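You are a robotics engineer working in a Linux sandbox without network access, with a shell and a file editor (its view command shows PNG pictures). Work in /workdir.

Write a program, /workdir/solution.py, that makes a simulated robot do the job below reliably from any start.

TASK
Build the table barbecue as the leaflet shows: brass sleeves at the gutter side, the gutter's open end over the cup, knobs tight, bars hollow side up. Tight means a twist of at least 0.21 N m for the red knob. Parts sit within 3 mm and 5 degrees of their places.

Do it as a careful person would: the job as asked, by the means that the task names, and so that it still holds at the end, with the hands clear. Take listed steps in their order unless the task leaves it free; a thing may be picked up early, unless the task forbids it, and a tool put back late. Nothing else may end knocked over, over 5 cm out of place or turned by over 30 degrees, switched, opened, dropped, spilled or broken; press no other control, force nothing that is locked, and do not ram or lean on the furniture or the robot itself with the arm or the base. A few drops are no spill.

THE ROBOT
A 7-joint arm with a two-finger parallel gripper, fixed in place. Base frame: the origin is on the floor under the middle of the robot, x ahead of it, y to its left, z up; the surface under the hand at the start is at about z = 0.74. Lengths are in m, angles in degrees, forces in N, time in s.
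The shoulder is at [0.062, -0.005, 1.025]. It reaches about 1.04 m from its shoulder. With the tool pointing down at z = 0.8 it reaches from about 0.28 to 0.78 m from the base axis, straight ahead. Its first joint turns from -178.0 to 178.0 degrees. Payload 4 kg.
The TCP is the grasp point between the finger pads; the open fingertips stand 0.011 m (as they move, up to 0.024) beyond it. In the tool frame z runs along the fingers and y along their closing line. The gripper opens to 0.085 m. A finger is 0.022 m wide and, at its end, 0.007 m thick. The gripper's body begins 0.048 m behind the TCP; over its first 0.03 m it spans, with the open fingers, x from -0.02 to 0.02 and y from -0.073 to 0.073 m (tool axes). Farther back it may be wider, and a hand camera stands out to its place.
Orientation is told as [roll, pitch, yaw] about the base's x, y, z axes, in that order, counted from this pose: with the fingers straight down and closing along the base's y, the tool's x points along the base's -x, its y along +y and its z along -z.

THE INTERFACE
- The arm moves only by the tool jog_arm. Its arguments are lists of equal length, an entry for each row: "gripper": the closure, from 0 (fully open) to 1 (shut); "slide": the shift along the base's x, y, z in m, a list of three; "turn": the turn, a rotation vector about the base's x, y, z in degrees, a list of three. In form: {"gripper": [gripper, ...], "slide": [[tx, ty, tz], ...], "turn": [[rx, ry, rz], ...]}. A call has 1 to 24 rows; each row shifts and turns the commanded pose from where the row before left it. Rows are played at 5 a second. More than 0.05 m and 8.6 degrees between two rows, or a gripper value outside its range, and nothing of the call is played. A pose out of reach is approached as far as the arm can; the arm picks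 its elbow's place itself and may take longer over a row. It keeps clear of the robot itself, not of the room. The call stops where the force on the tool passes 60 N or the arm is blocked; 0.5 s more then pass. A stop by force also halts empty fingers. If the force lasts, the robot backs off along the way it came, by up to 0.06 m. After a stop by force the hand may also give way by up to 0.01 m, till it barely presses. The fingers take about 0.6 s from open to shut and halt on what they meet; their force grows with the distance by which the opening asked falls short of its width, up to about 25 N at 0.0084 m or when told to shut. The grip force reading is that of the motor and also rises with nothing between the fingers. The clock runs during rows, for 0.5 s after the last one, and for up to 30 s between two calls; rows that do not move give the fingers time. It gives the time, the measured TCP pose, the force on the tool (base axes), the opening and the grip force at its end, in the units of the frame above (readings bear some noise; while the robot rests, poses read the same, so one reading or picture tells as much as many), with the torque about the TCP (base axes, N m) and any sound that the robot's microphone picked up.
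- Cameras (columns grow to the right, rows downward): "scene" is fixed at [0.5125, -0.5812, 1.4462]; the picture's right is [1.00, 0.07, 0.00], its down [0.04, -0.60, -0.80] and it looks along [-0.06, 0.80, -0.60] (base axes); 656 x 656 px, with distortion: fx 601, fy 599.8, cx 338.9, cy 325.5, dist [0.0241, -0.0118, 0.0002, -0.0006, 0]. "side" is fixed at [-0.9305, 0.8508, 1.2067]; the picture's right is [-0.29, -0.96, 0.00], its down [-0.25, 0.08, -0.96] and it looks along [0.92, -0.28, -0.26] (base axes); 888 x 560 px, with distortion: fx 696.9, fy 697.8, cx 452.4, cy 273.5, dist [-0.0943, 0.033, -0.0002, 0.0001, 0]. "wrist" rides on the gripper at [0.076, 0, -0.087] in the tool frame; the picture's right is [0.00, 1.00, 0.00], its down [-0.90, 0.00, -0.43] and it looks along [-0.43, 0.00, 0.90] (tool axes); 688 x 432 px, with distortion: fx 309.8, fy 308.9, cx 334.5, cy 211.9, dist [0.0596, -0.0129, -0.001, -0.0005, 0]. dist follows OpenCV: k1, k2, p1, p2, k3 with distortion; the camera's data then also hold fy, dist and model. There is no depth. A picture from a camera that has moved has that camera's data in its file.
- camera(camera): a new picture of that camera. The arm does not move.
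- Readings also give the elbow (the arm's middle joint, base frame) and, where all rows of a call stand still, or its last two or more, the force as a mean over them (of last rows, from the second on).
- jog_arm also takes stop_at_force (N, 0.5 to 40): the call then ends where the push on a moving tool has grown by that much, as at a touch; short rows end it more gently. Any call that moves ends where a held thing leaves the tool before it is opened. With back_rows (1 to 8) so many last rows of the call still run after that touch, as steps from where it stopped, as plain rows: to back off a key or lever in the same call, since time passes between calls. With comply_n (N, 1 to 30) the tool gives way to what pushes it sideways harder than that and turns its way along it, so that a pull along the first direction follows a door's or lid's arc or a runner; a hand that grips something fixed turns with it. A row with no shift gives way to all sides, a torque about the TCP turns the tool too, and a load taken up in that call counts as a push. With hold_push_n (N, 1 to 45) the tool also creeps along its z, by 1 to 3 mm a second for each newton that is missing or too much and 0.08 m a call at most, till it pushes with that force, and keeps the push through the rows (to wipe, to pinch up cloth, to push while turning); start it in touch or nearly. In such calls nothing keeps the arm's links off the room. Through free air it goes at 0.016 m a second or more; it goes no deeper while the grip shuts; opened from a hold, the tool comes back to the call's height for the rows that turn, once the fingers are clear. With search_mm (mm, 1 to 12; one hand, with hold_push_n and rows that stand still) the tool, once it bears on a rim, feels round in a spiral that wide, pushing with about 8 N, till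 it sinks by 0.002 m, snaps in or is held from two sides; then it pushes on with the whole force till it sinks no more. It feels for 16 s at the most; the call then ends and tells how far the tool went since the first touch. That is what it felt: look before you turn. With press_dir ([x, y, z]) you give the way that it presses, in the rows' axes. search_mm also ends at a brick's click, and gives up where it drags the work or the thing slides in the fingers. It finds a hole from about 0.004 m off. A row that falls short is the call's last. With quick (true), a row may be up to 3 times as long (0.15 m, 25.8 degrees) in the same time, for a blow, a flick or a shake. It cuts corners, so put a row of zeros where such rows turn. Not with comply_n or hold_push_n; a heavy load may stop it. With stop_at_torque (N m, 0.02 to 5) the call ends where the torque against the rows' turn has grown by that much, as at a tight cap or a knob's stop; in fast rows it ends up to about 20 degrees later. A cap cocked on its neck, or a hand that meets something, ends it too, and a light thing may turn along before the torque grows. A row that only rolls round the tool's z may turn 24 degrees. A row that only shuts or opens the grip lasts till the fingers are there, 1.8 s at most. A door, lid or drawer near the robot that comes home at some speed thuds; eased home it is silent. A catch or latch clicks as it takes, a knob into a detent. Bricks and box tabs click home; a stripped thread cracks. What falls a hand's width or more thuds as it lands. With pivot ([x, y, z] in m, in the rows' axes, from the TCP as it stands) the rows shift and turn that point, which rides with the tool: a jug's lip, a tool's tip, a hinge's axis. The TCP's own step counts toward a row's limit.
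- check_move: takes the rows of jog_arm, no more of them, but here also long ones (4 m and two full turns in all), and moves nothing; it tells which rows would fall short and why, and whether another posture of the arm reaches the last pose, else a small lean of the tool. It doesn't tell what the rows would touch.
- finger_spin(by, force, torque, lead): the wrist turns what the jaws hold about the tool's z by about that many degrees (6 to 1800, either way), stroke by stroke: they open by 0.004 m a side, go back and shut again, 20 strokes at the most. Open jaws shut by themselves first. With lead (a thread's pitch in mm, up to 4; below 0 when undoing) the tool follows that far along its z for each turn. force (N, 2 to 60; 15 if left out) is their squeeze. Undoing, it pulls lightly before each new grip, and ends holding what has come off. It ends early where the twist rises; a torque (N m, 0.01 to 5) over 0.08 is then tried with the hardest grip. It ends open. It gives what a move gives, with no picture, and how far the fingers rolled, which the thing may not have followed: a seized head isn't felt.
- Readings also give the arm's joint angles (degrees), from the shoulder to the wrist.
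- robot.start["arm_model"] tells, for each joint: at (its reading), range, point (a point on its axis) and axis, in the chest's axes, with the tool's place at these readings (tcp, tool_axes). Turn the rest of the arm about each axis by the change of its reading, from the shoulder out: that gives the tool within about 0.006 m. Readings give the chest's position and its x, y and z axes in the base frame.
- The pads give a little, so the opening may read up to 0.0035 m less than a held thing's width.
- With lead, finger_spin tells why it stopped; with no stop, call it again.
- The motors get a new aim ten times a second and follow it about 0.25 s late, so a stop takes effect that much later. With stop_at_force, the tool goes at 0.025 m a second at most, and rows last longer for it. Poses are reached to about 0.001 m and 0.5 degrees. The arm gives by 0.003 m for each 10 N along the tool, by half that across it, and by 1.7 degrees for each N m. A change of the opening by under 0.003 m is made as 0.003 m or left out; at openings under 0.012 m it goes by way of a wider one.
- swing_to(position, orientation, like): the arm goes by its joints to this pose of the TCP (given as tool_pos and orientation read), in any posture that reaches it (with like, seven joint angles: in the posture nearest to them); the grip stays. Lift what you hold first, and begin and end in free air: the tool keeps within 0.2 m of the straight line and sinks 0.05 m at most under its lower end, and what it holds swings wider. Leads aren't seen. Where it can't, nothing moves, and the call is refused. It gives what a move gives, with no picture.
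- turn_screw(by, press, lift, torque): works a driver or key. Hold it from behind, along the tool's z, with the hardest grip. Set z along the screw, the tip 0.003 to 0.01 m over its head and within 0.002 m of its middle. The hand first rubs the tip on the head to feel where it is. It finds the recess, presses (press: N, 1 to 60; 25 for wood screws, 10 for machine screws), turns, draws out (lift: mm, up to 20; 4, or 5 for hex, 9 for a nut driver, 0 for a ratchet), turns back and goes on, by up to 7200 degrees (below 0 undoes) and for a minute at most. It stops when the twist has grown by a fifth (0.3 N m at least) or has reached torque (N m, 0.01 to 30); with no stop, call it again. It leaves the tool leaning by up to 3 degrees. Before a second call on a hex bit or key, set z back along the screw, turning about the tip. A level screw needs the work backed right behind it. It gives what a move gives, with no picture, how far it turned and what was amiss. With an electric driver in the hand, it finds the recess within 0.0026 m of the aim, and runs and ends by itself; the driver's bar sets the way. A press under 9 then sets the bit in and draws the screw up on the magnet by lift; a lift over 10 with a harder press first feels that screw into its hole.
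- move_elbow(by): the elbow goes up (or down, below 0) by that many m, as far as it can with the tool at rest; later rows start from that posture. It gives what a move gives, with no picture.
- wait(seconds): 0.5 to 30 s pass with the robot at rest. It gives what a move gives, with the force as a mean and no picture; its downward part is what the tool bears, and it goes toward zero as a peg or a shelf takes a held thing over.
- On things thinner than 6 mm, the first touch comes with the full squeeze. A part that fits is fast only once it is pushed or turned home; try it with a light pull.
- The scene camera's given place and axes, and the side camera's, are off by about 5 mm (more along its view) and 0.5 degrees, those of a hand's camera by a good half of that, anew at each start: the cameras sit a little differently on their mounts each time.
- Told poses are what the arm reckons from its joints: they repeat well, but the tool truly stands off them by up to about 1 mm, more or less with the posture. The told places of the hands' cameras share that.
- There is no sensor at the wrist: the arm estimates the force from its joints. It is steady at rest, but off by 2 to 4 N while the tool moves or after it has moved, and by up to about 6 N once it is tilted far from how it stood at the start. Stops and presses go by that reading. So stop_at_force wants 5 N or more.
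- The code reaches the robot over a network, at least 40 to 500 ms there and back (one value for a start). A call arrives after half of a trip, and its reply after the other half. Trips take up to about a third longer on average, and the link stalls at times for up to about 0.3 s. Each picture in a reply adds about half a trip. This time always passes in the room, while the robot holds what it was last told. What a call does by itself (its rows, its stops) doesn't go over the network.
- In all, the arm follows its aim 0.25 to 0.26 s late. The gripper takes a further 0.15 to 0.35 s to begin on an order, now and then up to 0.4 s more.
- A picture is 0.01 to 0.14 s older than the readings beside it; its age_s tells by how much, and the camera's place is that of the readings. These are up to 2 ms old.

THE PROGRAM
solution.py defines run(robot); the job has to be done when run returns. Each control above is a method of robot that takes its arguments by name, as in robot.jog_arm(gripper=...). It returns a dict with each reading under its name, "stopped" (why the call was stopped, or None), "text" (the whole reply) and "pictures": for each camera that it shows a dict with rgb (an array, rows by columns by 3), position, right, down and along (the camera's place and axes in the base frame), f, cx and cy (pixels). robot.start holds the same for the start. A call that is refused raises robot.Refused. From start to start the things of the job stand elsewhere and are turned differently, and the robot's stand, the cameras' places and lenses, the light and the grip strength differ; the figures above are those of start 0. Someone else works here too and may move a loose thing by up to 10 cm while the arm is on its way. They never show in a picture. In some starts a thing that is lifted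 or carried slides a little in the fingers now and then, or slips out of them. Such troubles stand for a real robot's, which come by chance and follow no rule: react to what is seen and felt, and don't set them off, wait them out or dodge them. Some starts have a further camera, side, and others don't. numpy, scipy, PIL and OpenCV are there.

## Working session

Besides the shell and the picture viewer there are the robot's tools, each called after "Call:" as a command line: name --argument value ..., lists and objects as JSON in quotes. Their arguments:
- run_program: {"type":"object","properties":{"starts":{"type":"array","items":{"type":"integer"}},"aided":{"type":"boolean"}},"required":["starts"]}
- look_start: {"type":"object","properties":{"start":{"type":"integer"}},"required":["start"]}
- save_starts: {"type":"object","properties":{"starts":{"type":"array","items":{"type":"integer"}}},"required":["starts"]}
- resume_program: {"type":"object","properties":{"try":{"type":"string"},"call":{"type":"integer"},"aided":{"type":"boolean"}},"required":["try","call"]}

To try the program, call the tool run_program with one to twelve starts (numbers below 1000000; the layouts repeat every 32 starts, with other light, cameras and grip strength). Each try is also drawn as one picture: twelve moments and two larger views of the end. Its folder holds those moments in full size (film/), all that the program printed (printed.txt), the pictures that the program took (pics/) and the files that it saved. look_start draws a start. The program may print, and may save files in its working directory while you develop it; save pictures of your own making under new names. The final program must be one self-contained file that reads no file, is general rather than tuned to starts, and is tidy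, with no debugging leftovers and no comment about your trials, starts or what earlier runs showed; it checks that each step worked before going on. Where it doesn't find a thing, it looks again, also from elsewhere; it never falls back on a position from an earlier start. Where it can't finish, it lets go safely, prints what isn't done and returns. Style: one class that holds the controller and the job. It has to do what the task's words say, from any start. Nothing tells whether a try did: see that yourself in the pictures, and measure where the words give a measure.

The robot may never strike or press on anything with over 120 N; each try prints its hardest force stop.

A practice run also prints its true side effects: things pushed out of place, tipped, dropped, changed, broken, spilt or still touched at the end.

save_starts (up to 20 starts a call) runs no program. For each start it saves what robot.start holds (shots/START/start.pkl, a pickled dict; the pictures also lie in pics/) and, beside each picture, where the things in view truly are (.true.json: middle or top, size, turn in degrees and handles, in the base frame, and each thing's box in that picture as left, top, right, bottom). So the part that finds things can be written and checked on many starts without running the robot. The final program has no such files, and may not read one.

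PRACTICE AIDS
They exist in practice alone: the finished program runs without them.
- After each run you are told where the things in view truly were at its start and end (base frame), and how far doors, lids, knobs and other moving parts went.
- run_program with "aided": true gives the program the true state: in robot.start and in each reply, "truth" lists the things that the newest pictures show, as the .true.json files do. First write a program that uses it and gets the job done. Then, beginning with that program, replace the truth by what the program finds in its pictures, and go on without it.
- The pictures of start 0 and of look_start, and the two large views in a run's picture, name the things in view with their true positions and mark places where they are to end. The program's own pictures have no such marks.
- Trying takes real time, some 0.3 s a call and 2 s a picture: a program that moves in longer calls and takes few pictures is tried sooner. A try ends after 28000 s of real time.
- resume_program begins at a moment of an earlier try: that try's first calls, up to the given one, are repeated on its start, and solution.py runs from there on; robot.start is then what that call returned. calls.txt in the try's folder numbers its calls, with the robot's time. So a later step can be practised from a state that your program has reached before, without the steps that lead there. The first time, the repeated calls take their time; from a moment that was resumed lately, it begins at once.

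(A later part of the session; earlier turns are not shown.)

```bash
cd /workdir; cat src/50_survey.py src/60_plan.py
```

```text
    # ------------------------------------------------------------------ survey

    def guess_base(self, views, xs, ys):
        """The best fit of the base within xs and ys (m, robot's frame), or None."""
        fits = [self.fit(self.shapes['base'], guess.pose @ self.pose(yaw=flip), views,
                         [0.02, 0.02, 0.003, 0.004, 0.004, 0.05], reaches=(10, 7, 5, 4, 3, 2))
                for guess in self.candidates('base', views, self.pose(TABLE * UP), xs, ys, 3) for flip in (0, math.pi)]
        best = max(fits, key=lambda fit: fit.share * min(fit.seen, 400), default=None)
        self.log('guess', [round(f.share, 2) for f in fits])  # dev
        return self.grounded(best.pose) if best and best.share > 0.26 else None

    def measure_base(self, rough):
        """Looks at the base from five sides, which also tells how the wrist camera sits. True if it was there."""
        turns = [130, 60, 0, -60, -130][::1 if self.wrist_turn(self.aim) > 0 else -1]
        views = [self.look_at(rough[:3, 3] + 0.03 * UP, 0.2, turn * DEG) for turn in turns]
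        x, y = rough[:2, 3]
        guesses = self.candidates('base', views, self.pose(TABLE * UP), (x - 0.12, x + 0.12), (y - 0.12, y + 0.12), 1)
        results, known = [], self.mount_error
        for T in [guess.pose @ self.pose(yaw=flip) for guess in guesses for flip in (0, math.pi)]:
            self.mount_error = np.eye(4)
            fit = self.fit(self.shapes['base'], T, views, [0.01, 0.01, 0, 0, 0, 0.03],
                           [Obj(kind=part.kind, pose=T @ part.place.local) for part in self.parts if part.place],
                           (10, 8, 6, 5, 4, 3, 2, 2, 1.5), mount=True)
            front = fit.hits[fit.local[:, 1] < -0.1]
            results.append((front.mean(), fit, self.mount_error))
            self.log('base', fit.share, front.mean(), self.show(fit.pose, np.eye(4)), self.show(self.mount_error, np.eye(4)))  # dev
        _, fit, self.mount_error = max(results, key=lambda result: result[0], default=(0, None, known))
        if fit is None or fit.share < 0.5:
            self.mount_error = known
            return None
        self.note_base(fit.pose)
        return views

    def note_base(self, T):
        """Takes a new pose of the base; the parts in place go along."""
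        self.base = Obj(kind='base', pose=self.grounded(T))
        for part in self.parts:
            if part.place:
                part.pose = self.base.pose @ part.place.local

    def follow_base(self, views):
        """Checks in pictures of it that the base has not shifted, and follows it if it has."""
        fit = self.fit(self.shapes['base'], self.base.pose, views, [0.004, 0.004, 0, 0, 0, 0.01], self.parts,
                       (10, 8, 6, 4, 3, 2))
        self.log('NOTE follow', fit.share, self.show(fit.pose))  # dev
        if fit.share < 0.35:
            self.find_base(self.look('scene'))
        elif not self.near(fit.pose, self.base.pose, 1.5 * MM, 0.3):
            self.note_base(fit.pose)

    def find_base(self, scene):
        """Finds the base, by the scene camera or else by a sweep of the wrist camera. Returns the views of it."""
        area = (-0.2, 1.0), (-0.9, 0.9)
        rough = self.guess_base([scene], *area)
        views = rough is not None and self.measure_base(rough)
        if not views:
            sweep = [self.look_at([*(self.shoulder[:2] + 0.55 * np.array([math.cos(a), math.sin(a)])), TABLE], 0.3)
                     for a in np.arange(-60, 91, 30) * DEG]
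            rough = self.guess_base(sweep, *area)
            views = rough is not None and self.measure_base(rough)
        return views

    def table_views(self, turn=0.0):
        """Wrist pictures that cover the table."""
        spots = [(-0.46, -0.08), (-0.28, -0.15), (0, -0.22), (0.28, -0.15), (0.47, -0.08), (0.32, 0.08)]
        spots = self.apply((self.table or self.base).pose, np.c_[spots, np.zeros(len(spots))])
        if np.linalg.norm(spots[0] - self.aim[:3, 3]) > np.linalg.norm(spots[-1] - self.aim[:3, 3]):
            spots = spots[::-1]
        return [self.look_at(spot, 0.26, turn) for spot in spots]

    def survey(self):
        """Finds the base, the leaflet, the table and the parts. False without the base."""
        self.set_opening(FULL_OPENING)
        self.straighten()
        views = self.find_base(self.view_of(self.robot.start['pictures']['scene']))
        if not views:
            return False
        views += self.table_views()
        self.measure_table(views)
        self.find_leaflet(self.look('scene'), views)
        if not self.rescan(views, self.table.bounds):
            self.look_again(turns=(-70, 0))
        for part in self.parts:  # dev
            self.log(part.kind, self.show(part.pose))  # dev
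        return True

    def rests_on_table(self, part):
        rest = self.resting(part.kind, self.tilt_of(part.kind, part.pose))
        return abs(part.pose[2, 3] - TABLE - rest[2, 3]) < 0.002 and part.pose[2, :3] @ rest[2, :3] > math.cos(3 * DEG)

    def rescan(self, views, bounds):
        """Checks the parts within bounds (table's frame), and looks for lost ones. True if none is missing."""
        def stays(part):
            at = self.apply(np.linalg.inv(self.table.pose), part.pose[:3, 3])[:2]
            if not self.rests_on_table(part) or (at < bounds[0]).any() or (at > bounds[1]).any():
                return True
            fit = self.fit_resting(part.kind, part.pose, self.steepest(views, part.pose, 3), self.things(but=part))
            part.pose = fit.pose
            return fit.share > CLEAR_FIT and fit.seen > 40

        self.parts = [part for part in self.parts if stays(part)]
        self.find_parts(views, *(bounds + [[-0.01], [0.01]]).T)
        self.log('rescan', {kind: self.missing(kind) for kind in list(KINDS)[1:] if self.missing(kind)})  # dev
        return not any(self.missing(kind) for kind in list(KINDS)[1:])

    def look_again(self, turns=(0, -70)):
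        """Goes over the whole table, from one side after another while a part is missing."""
        self.closure = 0.0
        views = []
        for turn in turns:
            views += self.table_views(turn * DEG)
            if self.rescan(views, self.table.bounds):
                return

    def heights(self, points, things):
        """The height of what lies under points, leaving the posts out."""
        heights = np.full(len(points), TABLE)
        for thing in things:
            for solid in self.shapes[thing.kind].solids:
                if thing is not self.base or solid.rod is None:
                    planes = solid.planes @ np.linalg.inv(thing.pose)
                    slopes = np.where(np.abs(planes[:, 2]) < 1e-6, 1e-6, planes[:, 2])
                    z = -(points[:, :2] @ planes[:, :2].T + planes[:, 3]) / slopes
                    top, bottom = z[:, slopes > 0].min(1), z[:, slopes < 0].max(1)
                    heights = np.where(top > bottom, np.maximum(heights, top), heights)
        return heights

    def dropped(self, kind, T, things):
        """The pose in which a part would come to rest if let down from T."""
        T = self.pose(T[:3, 3], self.yaw_of(T))
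        length, width = np.array(KINDS[kind].size) * MM * (0.3 if KINDS[kind].round else 0.49)
        x, y = (grid.ravel() for grid in np.meshgrid(np.linspace(-length, length, 41), (-width, 0, width)))
        heights = self.heights(self.apply(T, np.c_[x, y, 0 * x]), things)
        slopes = np.zeros(1) if KINDS[kind].round else np.linspace(-0.5, 0.5, 101)
        middles = (heights - slopes[:, None] * x).max(1)
        best = np.argmin(middles + 1e-4 * np.abs(slopes))
        T[2, 3] = middles[best]
        return T @ self.nudge([0, 0, 0, 0, -math.atan(slopes[best]), 0])

    def find_askew(self, kind, last, place, views):
        """The pose of a part that has come to rest near where it last was, or at its place; else None."""
        things, steps = self.things(), np.arange(-3, 4) * 0.01
        if KINDS[kind].round:
            starts = [self.pose([x, y, 0]) for x in steps for y in steps]
        else:
            starts = [self.pose([x, y, 0], yaw * DEG) for x in steps[1::2] for y in steps for yaw in (-5, 0, 5)]
        starts = [self.dropped(kind, last @ T, things) for T in starts]
        starts += [self.shifted(place, z * UP) for z in (0, 0.005, 0.01) if self.near(last, place, 0.08, 180)]
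        shape, free = self.shapes[kind], [0.006, 0.006, 0.004, 0.1, 0.05, 0.05 * (not KINDS[kind].round)]
        rough = [self.fit(shape, T, views, free, things, (9, 5)) for T in starts]
        rough.sort(key=lambda fit: -fit.hits.sum())
        fits = [self.fit_part(kind, fit.pose, views, free, things, (5, 3, 2, 1.5), 0.02) for fit in rough[:6]]
        self.log('NOTE askew', ['%.2f/%d' % (fit.share, fit.seen) for fit in fits[:3]])  # dev
        fits = [fit for fit in fits if fit.share > 0.5 and fit.seen > 80
                and not any(self.overlap(kind, fit.pose, part) for part in self.parts if part.kind == kind)]
        return max(fits, key=lambda fit: fit.hits.sum()).pose if fits else None

    def search(self, part, last, step):
        """Finds a part again that was last known at a pose. Returns it if it lies askew or on the base."""
        self.parts = [other for other in self.parts if other is not part]
        spot = np.array([*last[:2, 3], self.heights(last[None, :3, 3], self.things())[0]])
        views = self.views_of(spot)
        if np.linalg.norm(spot - self.base.pose[:3, 3]) < 0.2:
            self.follow_base(views)
        pose = self.find_askew(part.kind, last, self.base.pose @ step.local, views)
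        askew = pose is not None and pose[2, 3] > TABLE + 0.003
        if pose is not None:
            if askew: self.log('NOTE found askew', self.show(pose))  # dev
            pose = pose if askew else self.grounded(pose)
            part.pose = self.gutter_way(pose, views, self.things()) if part.kind == 'gutter' else pose
            self.parts.append(part)
        middle = self.apply(np.linalg.inv(self.table.pose), spot)[:2]
        if not self.rescan(views, np.clip([middle - 0.13, middle + 0.13], *self.table.bounds)):
            self.look_again()
        return part if askew else None

    # ------------------------------------------------------------------ planning

    @staticmethod
    def grip_width(kind):
        return KINDS[kind].size[1] * MM

    def grip_pose(self, kind, pitch, cant=0.0):
        """The tool in a part's frame: the camera towards +x, the fingers pitched that way and canted about x."""
        width = self.grip_width(kind)
        height = max(KINDS[kind].tips * MM, (width / 2 + 0.0115) * abs(math.sin(cant)) + 1.5 * MM)
        height += 0.011 * math.sin(pitch)
        tips = self.pose([(self.shapes[kind].high[2] - height) / 2 * math.tan(pitch), 0, height],
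                         turn=Rot.from_euler('x', cant).as_matrix())
        return tips @ self.hand_pose([0, 0, 0], math.pi, (0, -pitch, 0)) @ self.pose([0, 0, -self.tip_length(width)])

    def turnings(self, kind, T):
        """The poses at which a part looks as it does at T."""
        yaws = np.arange(0, 360, 15) if KINDS[kind].round else (0,) if kind == 'gutter' else (0, 180)
        return [T @ self.pose(yaw=yaw * DEG) for yaw in yaws]

    def strain(self, T, rise):
        """How awkward a tool pose, and the one that lies rise (m) over it, are for the arm; inf out of reach."""
        stretches = [self.stretch(T), self.stretch(self.shifted(T, rise * UP))]
        turn = abs(self.wrist_turn(T))
        if min(stretches) < STRETCH[0] or max(stretches) > STRETCH[1] or turn > WRIST_TURN:
            return math.inf
        inward = -T[:2, 2] @ (T[:2, 3] - self.shoulder[:2]) / np.linalg.norm(T[:2, 3] - self.shoulder[:2])
        if inward > 0.12 + max(0, 0.55 - max(stretches)) * 2.5:
            return math.inf
        return (max(0, max(stretches) - 0.69) / 0.03 + max(0, 0.32 - min(stretches)) / 0.06
                + 0.2 * (turn / WRIST_TURN) ** 2 + max(0, turn - 120 * DEG)
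                + 0.6 * max(0, 1 - self.wrist_bend(T) / 0.35))

    def crowding(self, hand, T, things):
        """A cost for how near the hand at T comes to things; inf where it touches one, or the table."""
        if self.clearance(hand, T, []) < MM or self.clearance(hand, T, [self.leaflet], table=False) < 0.015:
            return math.inf
        room = self.clearance(hand, T, things, table=False)
        return max(0, 1 - room / 0.008) ** 2 if room > 0 else math.inf

    def best_hold(self, poses, grip, rise, things, opening):
        """Of poses of a part, the one that the hand can best hold with a grip: (cost, pose)."""
        hand, best = self.hand_shape(opening), (math.inf, None)
        for cost, T in sorted(((self.strain(T @ grip, rise), T) for T in poses), key=lambda entry: entry[0]):
            if cost >= best[0]:
                break
            best = min(best, (cost + self.crowding(hand, T @ grip, things), T), key=lambda entry: entry[0])
        return best

    def stroke(self, foot, grip, things):
        """The best clockwise stroke of the hand about an upright knob: its cost, first yaw and length (rad)."""
        hand, step = self.hand_shape(KNOB_ROOM), 10 * DEG
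        yaws = self.bearing(foot) + np.arange(13, -14, -1) * step
        tools = [self.pose(foot, yaw) @ grip for yaw in yaws]
        free = [self.strain(T, 0.015) < 1.0 and self.crowding(hand, T, things) < math.inf for T in tools]
        options = [((18 - n) / 9 + abs(k + n / 2 - 13) / 50, yaws[k], n * step)
                   for n in range(5, 19) for k in range(len(yaws) - n) if all(free[k:k + n + 1])]
        return min(options, default=(math.inf, 0.0, 0.0))

    def place_pose(self, kind, place):
        """A place of the leaflet, in the base's frame."""
        turn = Rot.from_euler('yz', [-BAR_SLOPE, math.pi / 2]) if kind == 'bar' else Rot.identity()
        return self.pose(np.array(place) * MM, turn=turn.as_matrix())

    def rolled(self, kind, T, roll):
        """A pose, tipped about its front lower edge by roll (rad) so that its top comes towards the gutter's side."""
        turn = Rot.from_rotvec(roll * self.base.pose[:3, 0]).as_matrix() @ T[:3, :3]
        return self.pose(T[:3, 3] + self.grip_width(kind) / 2 * math.sin(roll) * UP, turn=turn)

    def best_release(self, step, grip, things):
        """The best pose in which to bring a part to a step's place with a grip: (cost, pose, roll)."""
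        place = self.base.pose @ step.local
        if step.kind == 'knob' and step.listed:
            cost, yaw, _ = self.stroke(place[:3, 3] + THREAD_LENGTH * UP, grip, things)
            return cost, self.pose(place[:3, 3], yaw), 0.0
        best = (math.inf, None, 0.0)
        for roll in np.arange(MOST_ROLL.get(step.kind, 0) * step.listed + 1) * DEG:
            if roll / (3 * DEG) < best[0]:
                poses = [self.rolled(step.kind, T, roll) for T in self.turnings(step.kind, place)]
                cost, goal = self.best_hold(poses, grip, step.entry + 0.008, things, self.grip_width(step.kind) + 0.006)
                best = min(best, (cost + roll / (3 * DEG), goal, roll), key=lambda entry: entry[0])
        return best

    def plan(self, part, step):
        """The best way to take a part and to bring it to a step's place with one grip, or None.

        Only a part that is merely put down elsewhere may be gripped at a cant.
        """
        kind, things, width = part.kind, self.things(but=part), self.grip_width(part.kind)
        cants = (0,) if step.listed or KINDS[kind].round else (0, 8, -8, 15, -15, 22, -22, 28, -28)
        grips = [(abs(pitch - KINDS[kind].pitch) / 40 + abs(cant) / 8, pitch, cant, way)
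                 for pitch in range(0, 46, 5) for cant in cants for way in ((0, 180) if kind == 'gutter' else (0,))]
        best = Obj(cost=math.inf)
        for cost, pitch, cant, way in sorted(grips):
            grip = self.pose(yaw=way * DEG) @ self.grip_pose(kind, pitch * DEG, cant * DEG)
            taking, source = self.best_hold(self.turnings(kind, part.pose), grip, 0.03, things, width + 0.008)
            if cost + taking < best.cost:
                placing, goal, roll = self.best_release(step, grip, things)
                if cost + taking + placing < best.cost:
                    best = Obj(cost=cost + taking + placing, part=part, step=step, grip=grip, width=width,
                               pitch=pitch,  # dev
                               cant=cant, roll=roll, way_round=np.linalg.inv(part.pose) @ source,
                               goal=np.linalg.inv(self.base.pose) @ goal)
        return best if best.cost < math.inf else None

    def free_spots(self, part):
        """Steps that would put a part on a free piece of the table within easy reach, the nearest first."""
        kind, things = part.kind, self.things(but=part)
        frame = np.linalg.inv(self.base.pose) @ self.table.pose
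        spots = [frame @ self.pose([x, y, 0], yaw * DEG)
                 for x in np.arange(-0.5, 0.51, 0.025) for y in np.arange(-0.3, 0.11, 0.025)
                 for yaw in ((0,) if KINDS[kind].round else range(0, 360 if kind == 'gutter' else 180, 30))]

        def effort(local):
            at = (self.base.pose @ local)[:3, 3]
            return 3 * abs(np.linalg.norm((at - self.shoulder)[:2]) - 0.52) + np.linalg.norm(at - part.pose[:3, 3])

        for local in sorted(spots, key=effort):
            T = self.base.pose @ local
            if (self.on_table(self.apply(T, self.shapes[kind].skin), 0.025).all()
                    and self.clearance(self.shapes[kind], T, things, table=False) > 0.019):
                yield Obj(kind=kind, local=local, entry=0.002, listed=False)

    @staticmethod
    def ready(part, T, planner):
        """Whether a planner would find a plan if a part lay at pose T."""
        lying, part.pose = part.pose, T
        plan = planner()
        part.pose = lying
        return plan is not None

    def plan_halfway(self, part, step):
        """A plan that puts a part down where it can be gripped better for a step, or None."""
        for _, spot in zip(range(30), self.free_spots(part)):
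            plan = self.plan(part, spot)
            if plan and self.ready(part, self.base.pose @ spot.local, lambda: self.plan(part, step)):
                return plan
        return None

    def righting_grip(self, kind, tilts, side, lean, endwise):
        """The tool in a round part's frame, with the fingertips just clear of the table at two tilts, and its width.

        At the last tilt the hand is pitched by lean (degrees); side (1 or -1) tells which way round it is.
        A part on its side can also be taken endwise.
        """
        shape, rests = self.shapes[kind], [self.resting(kind, tilt) for tilt in tilts]
        if endwise:
            width, middle = (shape.high - shape.low)[2], self.apply(rests[0], (shape.high + shape.low) / 2)
            tips = np.linalg.inv(rests[0]) @ self.hand_pose(middle, -side * math.pi / 2, (side * lean * DEG, 0, 0))
        else:
            width, pitch = self.grip_width(kind), (tilts[-1] + side * lean) * DEG
            tips = self.hand_pose(WAISTS[kind] * MM * UP, math.pi * (side > 0), (0, -pitch, 0))
        for rest in rests * 4:
            corner = rest @ tips
            tips = self.shifted(tips, (0.003 + 0.011 * abs(corner[2, 0]) - corner[2, 3]) * rest[2, :3])
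        return tips @ self.pose([0, 0, -self.tip_length(width)]), width

    def plan_righting(self, part, relay=True):
        """A plan that turns a toppled round part up by 90 degrees at most, or lays it ready for that; or None."""
        kind, things, lying = part.kind, self.things(but=part), part.pose
        tilt = self.tilt_of(kind, lying)
        turn = min(tilt, 90)
        sources = self.turnings(kind, lying) if tilt == 180 else [lying]
        if 'sleeve' in kind:
            sources.append(self.end_for_end(kind, lying))
        ways = [(tilt - turn, side, lean, False) for side in (1, -1) for lean in range(-35, 56, 10)
                if -35 <= lean - side * turn <= 55]
        ways += [(tilt, side, lean, endwise) for side in (1, -1) for lean in (0, 20, 40, 55)
                 for endwise in {False, tilt == 90} if relay]
        plans = []
        for new, side, lean, endwise in ways:
            grip, width = self.righting_grip(kind, (tilt, new), side, lean, endwise)
            cost, source = self.best_hold(sources, grip, 0.03, things, width + 0.008)
            cost += max(abs(lean), abs(lean - side * (tilt - new))) / 200 + 0.2 * endwise
            if cost < (math.inf if relay else 0.75):
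                plans.append(Obj(cost=cost + 0.9 * (new == tilt), part=part, grip=grip, width=width, cant=0, roll=0.0,
                                 pitch=lean,  # dev
                                 tilt=new, way_round=np.linalg.inv(lying) @ source))
        for plan in sorted(plans, key=lambda plan: plan.cost):
            for _, plan.step in zip(range(25), self.free_spots(part)):
                at = (self.base.pose @ plan.step.local)[:3, 3]
                yaws = self.bearing(at) + np.array([-105, -90, 90, 105] if plan.tilt % 180 else range(0, 360, 15)) * DEG
                goals = [self.pose(at, yaw) @ self.resting(kind, plan.tilt) for yaw in yaws]
                cost, goal = self.best_hold(goals, plan.grip, 0.03, things, plan.width + 0.006)
                if cost < 0.8 and (plan.tilt != tilt
                                   or self.ready(part, goal, lambda: self.plan_righting(part, relay=False))):
                    plan.goal = plan.step.local = np.linalg.inv(self.base.pose) @ goal
                    return plan
        return None

    def plan_rolling(self, part):
        """A plan that sets a toppled long part on its edge, so far towards upright that it falls that way; or None."""
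        kind, things, tilt = part.kind, self.things(but=part), self.tilt_of(part.kind, part.pose)
        if (kind, tilt) not in SIDE_GRIPS:
            return None
        rest, (width, height) = self.resting(kind, tilt), np.array(SIDE_GRIPS[kind, tilt]) * MM
        on_edge = self.nudge([0, 0, 0, -EDGE_ROLL, 0, 0]) @ rest
        spots = [spot for spot in itertools.islice(self.free_spots(part), 60)
                 if self.stretch(self.hand_pose((self.base.pose @ spot.local)[:3, 3], 0)) < STRETCH[1]]
        for pitch, way in itertools.product(np.arange(0, 46, 15) * DEG, (0, math.pi)):
            tips = self.hand_pose([0, 0, height + 0.008 * math.sin(pitch)], math.pi, (0, -pitch, 0))
            grip = np.linalg.inv(rest) @ self.pose(yaw=way) @ tips @ self.pose([0, 0, -self.tip_length(width)])
            if self.best_hold([part.pose], grip, 0.03, things, width + 0.008)[0] == math.inf:
                continue
            lowest = min(self.apply(on_edge @ grip, self.hand_shape(width + 0.006).skin)[:, 2].min(),
                         self.apply(on_edge, self.shapes[kind].skin)[:, 2].min() + 0.002)
            goals = [(T @ self.shifted(on_edge, (0.0012 - lowest) * UP), spot)
                     for spot in spots for T in self.turnings(kind, self.base.pose @ spot.local)]
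            for goal, spot in sorted(goals, key=lambda entry: abs(self.stretch(entry[0] @ grip) - 0.55)):
                if (self.best_hold([goal], grip, 0.03, things, width + 0.006)[0] < 0.8
                        and self.crowding(self.hand_shape(width + 0.024), self.drawn_out(goal @ grip), things) < 0.5):
                    spot.local = np.linalg.inv(self.base.pose) @ goal
                    return Obj(part=part, step=spot, grip=grip, width=width, cant=0, roll=0.0,
                               pitch=round(pitch / DEG), cost=0.0,  # dev
                               way_round=np.eye(4), goal=spot.local)
        return None

    def drawn_out(self, T):
        """Where the canted hand ends that has let a part go on its edge at tool pose T."""
        return self.shifted(T, 0.012 * math.sin(EDGE_ROLL) * UP - 0.025 * T[:3, 2] * (1, 1, 0))

    def plan_push(self, part, frame, line, end):
        """A plan that leads one pad of the open hand along a line (m, in a level frame), pushing towards y; or None.

        The hand is canted, so that the other finger stays high. The part is to come to rest at the pose end.
        """
        hand, things, plans = self.hand_shape(FULL_OPENING), self.things(but=part), []
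        for cant, side, pitch in itertools.product((25, 40), (1, -1), (0, 20, -20, 40, -40)):
            tip = (self.pose(turn=Rot.from_euler('x', cant * DEG).as_matrix())
                   @ self.hand_pose([0, 0, 0], math.pi * (side < 0), (0, pitch * DEG, 0))
                   @ self.pose([0, side * FULL_OPENING / 2, -self.tip_length(FULL_OPENING)]))
            lowest = 0.002 - self.apply(tip, hand.skin)[:, 2].min()
            tools = [frame @ self.pose([x, y, max(z, lowest)]) @ tip for x, y, z in line]
            cost = max(self.strain(T, 0.03) for T in tools) + (cant + abs(pitch)) / 50
            cost += 200 * max(lowest - line[0][2], 0)
            if cost < math.inf and self.clearance(hand, tools[0], [part], table=False) > MM:
                cost += max(self.crowding(hand, T, things) for T in tools)
                plans.append(Obj(cost=cost, part=part, grip=None, tools=np.linalg.inv(part.pose) @ tools, end=end))
        return min((plan for plan in plans if plan.cost < 4), key=lambda plan: plan.cost, default=None)

    def plan_shove(self, part, step):
        """A plan that shoves a hemmed-in part along the table to where the hand can deal with it, or None."""
        kind, shape, things = part.kind, self.shapes[part.kind], self.things(but=part)
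        any_way = KINDS[kind].round and self.tilt_of(kind, part.pose) % 180 == 0
        room, plans = min(self.clearance(shape, part.pose, things, table=False), 0.002) - 0.002, []
        for yaw in range(90, 450, 30 if any_way else 180):
            frame = self.footing(kind, part.pose) @ self.pose(yaw=yaw * DEG)
            back = self.apply(np.linalg.inv(frame) @ part.pose, shape.skin)[:, 1].min()
            for way in np.arange(1, 18) * 0.01:
                end = self.shifted(part.pose, way * frame[:3, 1])
                if (self.clearance(shape, end, things, table=False) < room
                        or not self.on_table(self.apply(end, shape.skin)).all() or not self.on_table(end[:3, 3], 0.04)):
                    break
                if round(way / 0.01) % 4 == 1 and way > 0.02:
                    marks = *np.linspace(-0.006, way, 2 + round(way / 0.02)), way - 0.004
                    line = [(0, back + y, 0.006 if KINDS[kind].round else 0.009) for y in marks]
                    plans += filter(None, [self.plan_push(part, frame, line, end)])
        plans.sort(key=lambda plan: plan.cost + 5 * np.linalg.norm((plan.end - part.pose)[:3, 3]))
        return first(plan for plan in plans[:12] if self.ready(part, plan.end, lambda: self.plan_for([part], step)))

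    def plan_for(self, parts, step):
        """The plan that brings one of some parts nearer to a step. Fallen parts come first; one grip beats two."""
        def cost(plan):
            return plan.cost + 3 * np.linalg.norm((self.base.pose @ step.local - plan.part.pose)[:3, 3])

        righting = self.plan_righting if KINDS[step.kind].round else self.plan_rolling
        plan = first(righting(part) for part in parts if self.tilt_of(part.kind, part.pose))
        upright = [part for part in parts if not self.tilt_of(part.kind, part.pose)]
        for group in ([part for part in upright if not self.rests_on_table(part)], upright):
            plan = plan or min(filter(None, (self.plan(part, step) for part in group)), key=cost, default=None)
            plan = plan or first(self.plan_halfway(part, step) for part in group)
        return plan

    def choose(self, step):
        """The next plan for a step, or None."""
        loose = [part for part in self.parts if part.kind == step.kind and part.place is None]
        return (self.plan_for(loose, step)
                or first(self.plan_shove(part, step) for part in loose if self.rests_on_table(part)))
```

```bash
cd /workdir; cat src/70_handle.py src/80_knobs.py src/90_job.py
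```

```text
    # ------------------------------------------------------------------ taking and placing

    def recheck(self, part, view, slack, slide=0.0):
        """Fits a part anew where it was last seen. True if it is still there."""
        others = self.things(but=part)
        standing = KINDS[part.kind].round and not self.tilt_of(part.kind, part.pose) and not self.held
        fit = self.fit_lying(part.kind, part.pose, [view], others, slack, (8, 5, 3, 2, 1.5), slide)
        ends = self.ends_match(part.kind, fit.pose, [view], others) if slide and not KINDS[part.kind].round else 0.0
        self.log('  recheck', fit.share, fit.seen, self.show(fit.pose, part.pose), ends)  # dev
        if fit.share < (0.48 if standing else 0.36) or fit.seen < 40 or ends < -4:
            return False
        part.pose = fit.pose
        return True

    def holding(self):
        return self.held is not None and abs(self.width - self.held.width) < 0.005

    def take(self, plan):
        """Grips a part as planned and lifts it. True if it is in the hand."""
        part, width = plan.part, plan.width

        def tool_for(rise):
            return self.shifted(part.pose @ plan.way_round @ plan.grip, rise * UP)

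        self.closure = 0.0
        if not (self.travel(self.within_reach(tool_for(0.11))) and self.recheck(part, self.look(), 0.004, 0.012)):
            return False
        self.closure = 1 - (width + 0.008) / FULL_OPENING
        rise = (self.apply(part.pose, self.shapes[part.kind].skin)[:, 2].max() + 0.007
                - self.apply(tool_for(0), self.hand_shape(width).skin)[:, 2].min())
        if self.move(tool_for(rise), pace=0.025) or not self.recheck(part, self.look(), 0.002):
            return False
        self.settle(tool_for(rise), 0.6 * MM)
        gap = self.lower(tool_for(0), 0.003 if plan.cant else 0.0)
        self.log('  down', gap / MM, self.show(self.tool, tool_for(0)), self.state['force'])  # dev
        if gap > 0.003:
            return False
        self.set_opening(width - 0.012)
        self.log('  shut', self.width / MM, self.state['gripper_force'], self.state['force'])  # dev
        part.pose = part.pose @ plan.way_round
        grip = np.linalg.inv(plan.grip)
        self.held = Obj(part=part, grip=grip, width=width, pushed=False)
        if not self.holding():
            return False
        if KINDS[part.kind].round:
            self.recheck(part, self.look(), 0.002)
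        grip[::2, 3] = (np.linalg.inv(self.tool) @ part.pose)[::2, 3]
        if self.rests_on_table(part):
            stop = self.rise(0.02, pace=0.01)
        else:
            stop = self.rise(0.04, pace=0.012, stop_at_force=14)
        self.log('  lifted', stop, self.width / MM, self.state['force'], self.state['ft_torque'])  # dev
        return not stop and self.holding()

    def push(self, plan):
        """Pushes a part as planned. Returns the pose at which it should now be."""
        part, self.closure = plan.part, 0.0
        over = self.within_reach(self.shifted(part.pose @ plan.tools[0], 0.09 * UP))
        if not (self.travel(over) and self.recheck(part, self.look(), 0.004)):
            return part.pose
        tools = part.pose @ plan.tools
        near = self.shifted(tools[0], 0.03 * UP)
        pushed = not self.move(near, pace=0.025) and self.settle(near, 0.6 * MM) and self.lower(tools[0], 0.0) < 0.003
        if pushed:
            offset = (self.aim - self.tool)[:3, 3] * (1, 1, 0) + (self.aim - tools[0])[2, 3] * UP
            self.move(*[self.shifted(T, offset) for T in tools[1:]], pace=0.004, stop_at_force=12)
            self.log('NOTE pushed', self.state['stopped'], self.show(self.tool, tools[-1]), self.state['force'])  # dev
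        self.rise(0.06, pace=0.015)
        return plan.end if pushed else part.pose

    def lower(self, goal, past):
        """Goes straight down till the tool is past (m) under a goal, or bears. Returns its height over the goal."""
        for _ in range(4):
            height = self.tool[2, 3]
            if height - goal[2, 3] < 0.5 * MM - past:
                break
            stop = self.move(self.shifted(self.aim, (goal[2, 3] - past - height) * UP), pace=0.003, stop_at_force=8)
            if not stop or self.tool[2, 3] > height - 0.7 * MM or self.tool[2, 3] < goal[2, 3] + MM:
                break
        return self.tool[2, 3] - goal[2, 3]

    def see_held(self, view):
        """Checks how the part sits in the hand, and follows a slide. False if it is gone."""
        if not self.holding():
            return False
        kind, T = self.held.part.kind, view.tool @ self.held.grip
        sunk = 0.001 * np.array([0.1, 0.5, 4, 5, 5, 0] if KINDS[kind].round else [2, 0.4, 2, 5, 40, 4])
        reaches = (10, 6, 4, 3, 2)
        fit = max((self.fit_part(kind, self.shifted(T, -drop * UP), [view], sunk, (), reaches, 0.008)
                   for drop in (0, 0.004, 0.008)), key=lambda fit: fit.share)
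        if KINDS[kind].round and self.held.pushed:
            pushed = self.fit_part(kind, fit.pose, [view], [0.002, 0.001, 0.002, 0.05, 0.1, 0], (), reaches)
            fit = pushed if pushed.share > fit.share + 0.12 else fit
        before, after = (self.project(view, self.apply(P, fit.local)) for P in (T, fit.pose))
        moved = np.linalg.norm(after - before, axis=1).mean() if fit.seen else 0.0
        self.log('  held', fit.share, fit.seen, self.show(fit.pose, T), 'px', moved, '' if KINDS[kind].round else self.ends_match(kind, fit.pose, [view]))  # dev
        if fit.share > 0.35 and (self.held.pushed or (fit.pose - T)[2, 3] < 0.0025):
            seen = fit.pose if moved > 2.5 else self.shifted(T, min((fit.pose - T)[2, 3], 0.0) * UP)
            self.held.grip = np.linalg.inv(view.tool) @ seen
        return True

    def see_base(self, views, known):
        """The base's pose as it shows from here; None if it is not near its known one."""
        others = [part for part in self.parts if not (self.held and part is self.held.part)]
        if self.held:
            others.append(Obj(kind=self.held.part.kind, pose=views[-1].tool @ self.held.grip))
        free = [0.001, 0.001, 0.0005, 0.0005, 0.0005, 0.001]
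        fit = self.fit(self.shapes['base'], known, views, free, others, (6, 4, 3, 2))
        self.log('  base', fit.share, fit.seen, self.show(fit.pose))  # dev
        return fit.pose if fit.share > 0.28 or fit.seen < 100 else None

    def tool_at(self, plan, base, rise):
        """The tool pose that has the held part rise (m) over its planned goal."""
        return self.shifted(base @ plan.goal, rise * UP) @ np.linalg.inv(self.held.grip)

    def bring(self, plan):
        """Carries the held part to just over its place. Returns the base's pose as seen there, or None."""
        step, base = plan.step, self.base.pose
        over = self.within_reach(self.tool_at(plan, base, step.entry + 0.02))
        arrived = self.travel(over)
        if arrived and step.kind == 'knob' and step.listed and self.state['joint angles'][5] < 0:
            self.straighten()
            arrived = self.travel(over)
        if not arrived:
            return None
        for rise, tolerance in ((0.008, 1.0), (0.004, 0.3 * MM)):
            view = self.look()
            if not self.see_held(view):
                return None
            base = self.see_base([view], self.grounded(base)) if step.listed else base
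            if base is None:
                self.log('NOTE bring no base')  # dev
                return None
            if not self.settle(self.tool_at(plan, base, step.entry + rise), tolerance, stop_at_force=15):
                self.log('NOTE bring', self.state['stopped'])  # dev
                return None
        self.log('  over', self.show(self.tool @ self.held.grip, base @ plan.goal), self.state['force'])  # dev
        return self.grounded(base)

    def bear(self, **options):
        """Lets the held part sink till it bears; with search_mm it feels round for its post."""
        self.play([self.aim] * 3, hold_push_n=8, press_dir=[0, 0, -1], **options)
        self.log('  felt' if options else '  borne', self.state['force'], self.state['stopped'], [t for t in self.state['text'].split('\n') if 'went' in t])  # dev
        self.aim = self.tool.copy()

    def set_in(self, plan, base):
        """Sets the held part down from over its place. True if it went in."""
        step, rest, past = plan.step, 0.0, 0.0025
        if step.kind == 'knob' and step.listed:
            rest, past = THREAD_LENGTH - 0.0008, 0.0017
        elif step.kind == 'rail' and plan.roll > 5 * DEG:
            # A tipped rail would bind farther down the posts; let go here, it rights itself and slides down.
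            tip = plan.roll
            rest, past = step.entry - ((9.3 * math.cos(tip) - 7.6) / math.sin(tip) + 9 * math.sin(tip)) * MM, 0.0

        def gap():
            self.log('  set', (self.tool - self.tool_at(plan, base, rest))[2, 3] / MM, self.show(self.tool @ self.held.grip, base @ plan.goal), self.state['force'], self.state['stopped'])  # dev
            return (self.tool - self.tool_at(plan, base, rest))[2, 3]

        self.lower(self.tool_at(plan, base, rest), past)
        self.held.pushed = gap() > 0.0018 and step.listed
        if not (self.held.pushed and self.see_held(self.look())):
            return self.holding()
        self.bear()
        if step.kind in ON_POSTS and gap() > max(0.0018, step.entry - rest - 0.006):
            self.bear(search_mm=3.5)
        if gap() > 0.006:
            self.lower(self.tool_at(plan, base, rest), past)
            if gap() > 0.0028:
                self.bear()
        return self.holding() and gap() < 0.0028

    def put(self, plan):
        """Brings the held part to its place and sets it in. True if it went in."""
        for _ in range(3):
            base = self.bring(plan)
            if base is None:
                return False
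            if self.set_in(plan, base):
                return True
            if not self.holding():
                return False
            self.move(self.tool_at(plan, base, plan.step.entry + 0.012), pace=0.01)
        return False

    def put_aside(self):
        """Puts the held part down on a free piece of the table. True if it stands there."""
        part, grip = self.held.part, np.linalg.inv(self.held.grip)
        for _, spot in zip(range(60), self.free_spots(part)):
            cost, goal, _ = self.best_release(spot, grip, self.things(but=part))
            if cost < math.inf:
                part.pose = goal
                return self.put(Obj(step=spot, roll=0.0, goal=np.linalg.inv(self.base.pose) @ goal))
        return False

    def let_go(self, spare=0.006):
        """Opens a little, and draws the hand up and away."""
        if self.held:
            self.set_opening(min(max(self.width, self.held.width) + spare, FULL_OPENING))
        self.held = None
        self.rise(0.035, pace=0.015)
        self.closure = 0.0
        self.rise(0.065)

    def let_fall(self):
        """Lets go of a part that stands on its edge, drawing the lower finger out level from under it."""
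        end = self.drawn_out(self.aim)
        for spare in np.arange(1, 7) * 0.004:
            self.rise(0.002 * math.sin(EDGE_ROLL))
            self.set_opening(self.held.width + spare)
        self.held = None
        self.move(end, pace=0.005)
        self.let_go()
        self.straighten()

    def misfit(self, part, local, views):
        """How far a part is from a pose of the base's frame, as a share of what is allowed; inf if it does not show."""
        base, others = self.see_base(views, self.base.pose), self.things(but=part)
        if base is None:
            return math.inf
        want = base @ local
        fit = self.fit_part(part.kind, want, views, [0.002, 0.002, 0.001, 0.02, 0.01, 0.01], others, slide=0.01)
        self.log('  placed', fit.share, fit.seen, self.show(fit.pose, want), '' if KINDS[part.kind].round else self.ends_match(part.kind, fit.pose, views, others))  # dev
        if fit.share < 0.42 or fit.seen < 30:
            return math.inf
        part.pose = fit.pose
        if part.kind == 'gutter' and self.angle_between(self.gutter_way(fit.pose, views, others), fit.pose) > 90:
            part.pose = fit.pose @ self.pose(yaw=math.pi)
        return max(np.linalg.norm((part.pose - want)[:3, 3]) / (3 * MM), self.angle_between(part.pose, want) / 5)

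    def inspect(self, part, local):
        """Like misfit; where one picture leaves doubt, it looks from three sides."""
        part.pose = self.base.pose @ local
        misfit = self.misfit(part, local, [self.look()])
        if misfit > 0.6:
            part.pose = self.base.pose @ local
            views = self.views_of(part.pose[:3, 3])
            self.follow_base(views)
            misfit = self.misfit(part, local, views)
        return misfit

    # ------------------------------------------------------------------ knobs

    def turn_about(self, foot, angle, sink=0.0):
        """Turns the hand clockwise about the upright through a point, sinking by sink (m); the grip moves first.

        Returns how far (rad) it came.
        """
        n, start = max(1, math.ceil(abs(angle) / (8.4 * DEG))), self.tool
        about = self.pose(foot + (self.aim - self.tool)[:3, 3])
        local = np.linalg.inv(about) @ self.aim
        stop = self.play([about @ self.pose(-t * sink * UP, -t * angle) @ local for t in np.arange(n + 1) / n])
        return angle + wrap(self.yaw_of(start @ np.linalg.inv(self.tool)) - angle) if stop else angle

    def start_thread(self, plan):
        """Gives the held knob its first stroke. Returns how far (rad) it has yet to go."""
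        seat = (self.base.pose @ plan.goal)[:3, 3]
        _, _, length = self.stroke(seat + THREAD_LENGTH * UP, plan.grip, self.things(but=plan.part))
        length = self.turn_about((self.tool @ self.held.grip)[:3, 3], length, THREAD_LEAD * length + 0.5 * MM)
        self.log('  first stroke', length / DEG, self.show(self.tool @ self.held.grip, self.base.pose @ plan.step.local), self.state['force'], self.state['stopped'])  # dev
        return THREAD_LENGTH / THREAD_LEAD - length

    def see_knob(self, part, seat):
        """Fits a knob on its post, with its height over the seat; None if it does not show."""
        view, free, others = self.look(), [0.001, 0.001, 0.002, 0.005, 0.005], self.things(but=part)
        fit = max((self.fit_part('knob', self.pose(seat + z * UP), [view], free, others) for z in (0, 0.004, 0.008)),
                  key=lambda fit: fit.share)
        fit.height = fit.pose[2, 3] - seat[2]
        self.log('  knob', fit.share, self.show(fit.pose, self.pose(seat)), 'ridge %.1f' % (fit.ridge % RIDGE / DEG))  # dev
        return fit if fit.share > 0.33 else None

    def try_knob(self, seat, squeeze, ridges):
        """Turns the fingers over some of a knob's ridges, then on in steps. Returns the twist and the grip force."""
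        self.closure = 1 - squeeze / FULL_OPENING
        self.turn_about(seat, ridges * RIDGE)
        twists, forces = [], []
        for _ in range(7):
            self.turn_about(seat, RIDGE / 5)
            twists.append(self.state['ft_torque'][2])
            forces.append(self.state['gripper_force'])
        self.set_opening(KNOB_ROOM)
        self.log('    twist', '%.2f' % (max(twists) - self.state['ft_torque'][2]), self.state['ft_torque'][2], np.round(twists, 2), squeeze / MM, np.round(forces), np.round(self.state['joint angles']))  # dev
        return max(twists) - self.state['ft_torque'][2], np.mean(forces)

    def tighten(self, part, step, left):
        """Screws a started knob home by about left (rad). True if it stays still under a twist over the one asked.

        The squeeze is kept moderate, so that the fingers ride over the ridges before the thread takes harm.
        """
        things, seat = self.things(but=part), (self.base.pose @ step.local)[:3, 3]
        seat[:2] = (seat[:2] + part.pose[:2, 3]) / 2
        grips = [self.grip_pose('knob', pitch * DEG) for pitch in range(0, 46, 5)]
        (cost, start, room), grip = min(((self.stroke(seat, grip, things), grip) for grip in grips),
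                                        key=lambda entry: entry[0][0])

        def foot():
            return seat + max(left, 0) * THREAD_LEAD * UP

        self.straighten()
        self.closure = 1 - KNOB_ROOM / FULL_OPENING
        if cost == math.inf or not self.travel(self.within_reach(self.pose(foot() + 0.025 * UP, start) @ grip)):
            return False
        squeeze, force, ridge, twists = 0.0215, KNOB_GRIP, None, []
        for _ in range(2 * int(left / room) + 24):
            self.settle(self.pose(foot(), start) @ grip, 0.8 * MM)
            if left > 0:
                angle = min(room, left + RIDGE)
                self.closure = 1 - squeeze / FULL_OPENING
                left -= self.turn_about(foot(), angle, THREAD_LEAD * min(angle, left))
                self.log('    stroke %.0f w %.1f' % (angle / DEG, self.width / MM), self.show(self.tool @ np.linalg.inv(grip), self.pose(foot())), self.state['force'], self.state['ft_torque'], '%.0f' % (left / DEG), self.state['stopped'])  # dev
                force += 0.3 * (self.state['gripper_force'] - force)
            else:
                seen = self.see_knob(part, seat)
                if seen is None or seen.height > 0.007:
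                    return False
                if seen.height > 0.003:
                    left, ridge = (seen.height - MM) / THREAD_LEAD, None
                    continue
                if ridge is None or abs(wrap((seen.ridge - ridge) * 12)) > 12 * 4 * DEG:
                    twists = []
                elif len(twists) > 1 and np.mean(twists) > 1.25 * TIGHT or len(twists) > 4:
                    return np.mean(twists) > TIGHT
                ridge, lost = seen.ridge, (start - seen.ridge) % RIDGE
                self.turn_about(seat, lost)
                wanted = KNOB_GRIP + 2.5 * max(len(twists) - 1, 0)
                squeeze = max(squeeze + 0.18 * MM * (force - wanted), 0.016)
                twist, force = self.try_knob(seat, squeeze, 2 if room - lost > 3.4 * RIDGE else 1)
                twists.append(twist)
            self.closure = 1 - KNOB_ROOM / FULL_OPENING
            self.turn_about(foot(), wrap(self.yaw_of(self.tool @ np.linalg.inv(grip)) - start + room / 2) - room / 2)
        return False

    # ------------------------------------------------------------------ the job

    def install(self, step):
        """Does one step of the leaflet. True if its part is in place."""
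        for tries in range(12):
            plan = self.choose(step)
            if plan is None:
                self.log('NO PLAN', step.kind)  # dev
                if tries > 2:
                    break
                self.look_again()
                continue
            part = plan.part
            self.straighten()
            if plan.grip is None:
                self.log('NOTE push', step.kind, plan.cost, self.show(part.pose), self.show(plan.end))  # dev
                self.search(part, self.push(plan), step)
                self.tell(part.kind)  # dev
                continue
            self.log('STEP', step.kind, self.show(plan.goal, np.eye(4)), 'pitch', plan.pitch, 'roll', round(plan.roll / DEG), 'cost', plan.cost, 'from', self.show(part.pose))  # dev
            taken = self.take(plan)
            if taken and self.put(plan):
                if self.finish(plan, 0.85 if tries < 3 else 1.0):
                    return True
                continue
            self.log('FAILED', self.width / MM, self.state['stopped'], 'held at', self.held and self.show(self.tool @ self.held.grip))  # dev
            aside = taken and self.holding() and self.put_aside()
            last = self.tool @ self.held.grip if self.held else part.pose
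            self.let_go()
            self.tell(part.kind)  # dev
            place = self.base.pose @ step.local
            if aside:
                self.follow_base(self.views_of(place[:3, 3]))
            elif self.search(part, last, step) and self.near(part.pose, place, 0.004, 181) and step.kind != 'knob':
                if self.inspect(part, step.local) < 0.85:
                    part.pose, part.place = self.base.pose @ step.local, step
                    return True
        return False

    def finish(self, plan, allowed):
        """Lets go of a part that went in, tightens a knob, and checks the outcome. True if the step is done."""
        part, step = plan.part, plan.step
        if not step.listed:
            part.pose = self.base.pose @ step.local
            if self.rests_on_table(part):
                self.let_go()
            else:
                self.let_fall()
                self.search(part, self.grounded(part.pose), step)
            return False
        screwed = step.kind == 'knob'
        left = self.start_thread(plan) if screwed else 0.0
        self.let_go(0.006 + 0.04 * math.sin(plan.roll))
        misfit = self.inspect(part, self.shifted(step.local, left * THREAD_LEAD * UP))
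        if screwed and misfit < 1.5:
            step.slack = not self.tighten(part, step, left)
            self.log('  tight', not step.slack)  # dev
            self.let_go()
            misfit = self.inspect(part, step.local)
        if misfit < allowed:
            part.pose, part.place = self.base.pose @ step.local, step
        elif misfit > 2:
            self.search(part, part.pose, step)
        if misfit >= allowed: self.log('NOTE misfit', misfit); self.tell(part.kind)  # dev
        return misfit < allowed

    def final_check(self):
        """Looks the barbecue over, and counts a part as loose again that has left its place."""
        views = self.views_of(self.base.pose[:3, 3] + 0.06 * UP)
        self.follow_base(views)
        for part in [part for part in self.parts if part.place and part.kind in ('cup', 'gutter', 'bar')]:
            step = part.place
            if self.misfit(part, step.local, views) > 1:
                self.look_at((self.base.pose @ step.local)[:3, 3], 0.2)
                if self.inspect(part, step.local) > 1.2:
                    part.place = None
                    self.search(part, part.pose, step)
                    continue
            part.pose = self.base.pose @ step.local

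    def open_steps(self):
        return [step for step in self.steps if not any(part.place is step for part in self.parts)]

    def build(self):
        """Does the leaflet's steps in their order, as far as it gets."""
        if not self.survey():
            return
        for _ in range(2):
            for step in self.open_steps():
                done = self.install(step)
                self.after(step, done)  # dev
                if not done:
                    return
            self.final_check()
            if not self.open_steps():
                return

    def withdraw(self):
        """Puts down what it holds, and takes the hand clear."""
        if self.holding():
            self.put_aside()
        if self.held:
            self.let_go()
        self.closure = 0.0
        self.rise(max(TABLE + 0.28 - self.tool[2, 3], 0.0))

    def run(self):
        for stage in (self.build, self.withdraw):
            try:
                stage()
            except (self.robot.Refused, ValueError) as error:
                print('The work was broken off:', error)
        if self.base is None:
            print('Not done: the base of the barbecue was not found.')
        for step in self.open_steps() if self.base else []:
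            print('Not done: step %d, the %s is not in its place.' % (step.number, step.kind))
        for step in self.steps:
            if step.slack:
                print('Not done: step %d, the knob could not be proved tight.' % step.number)
```

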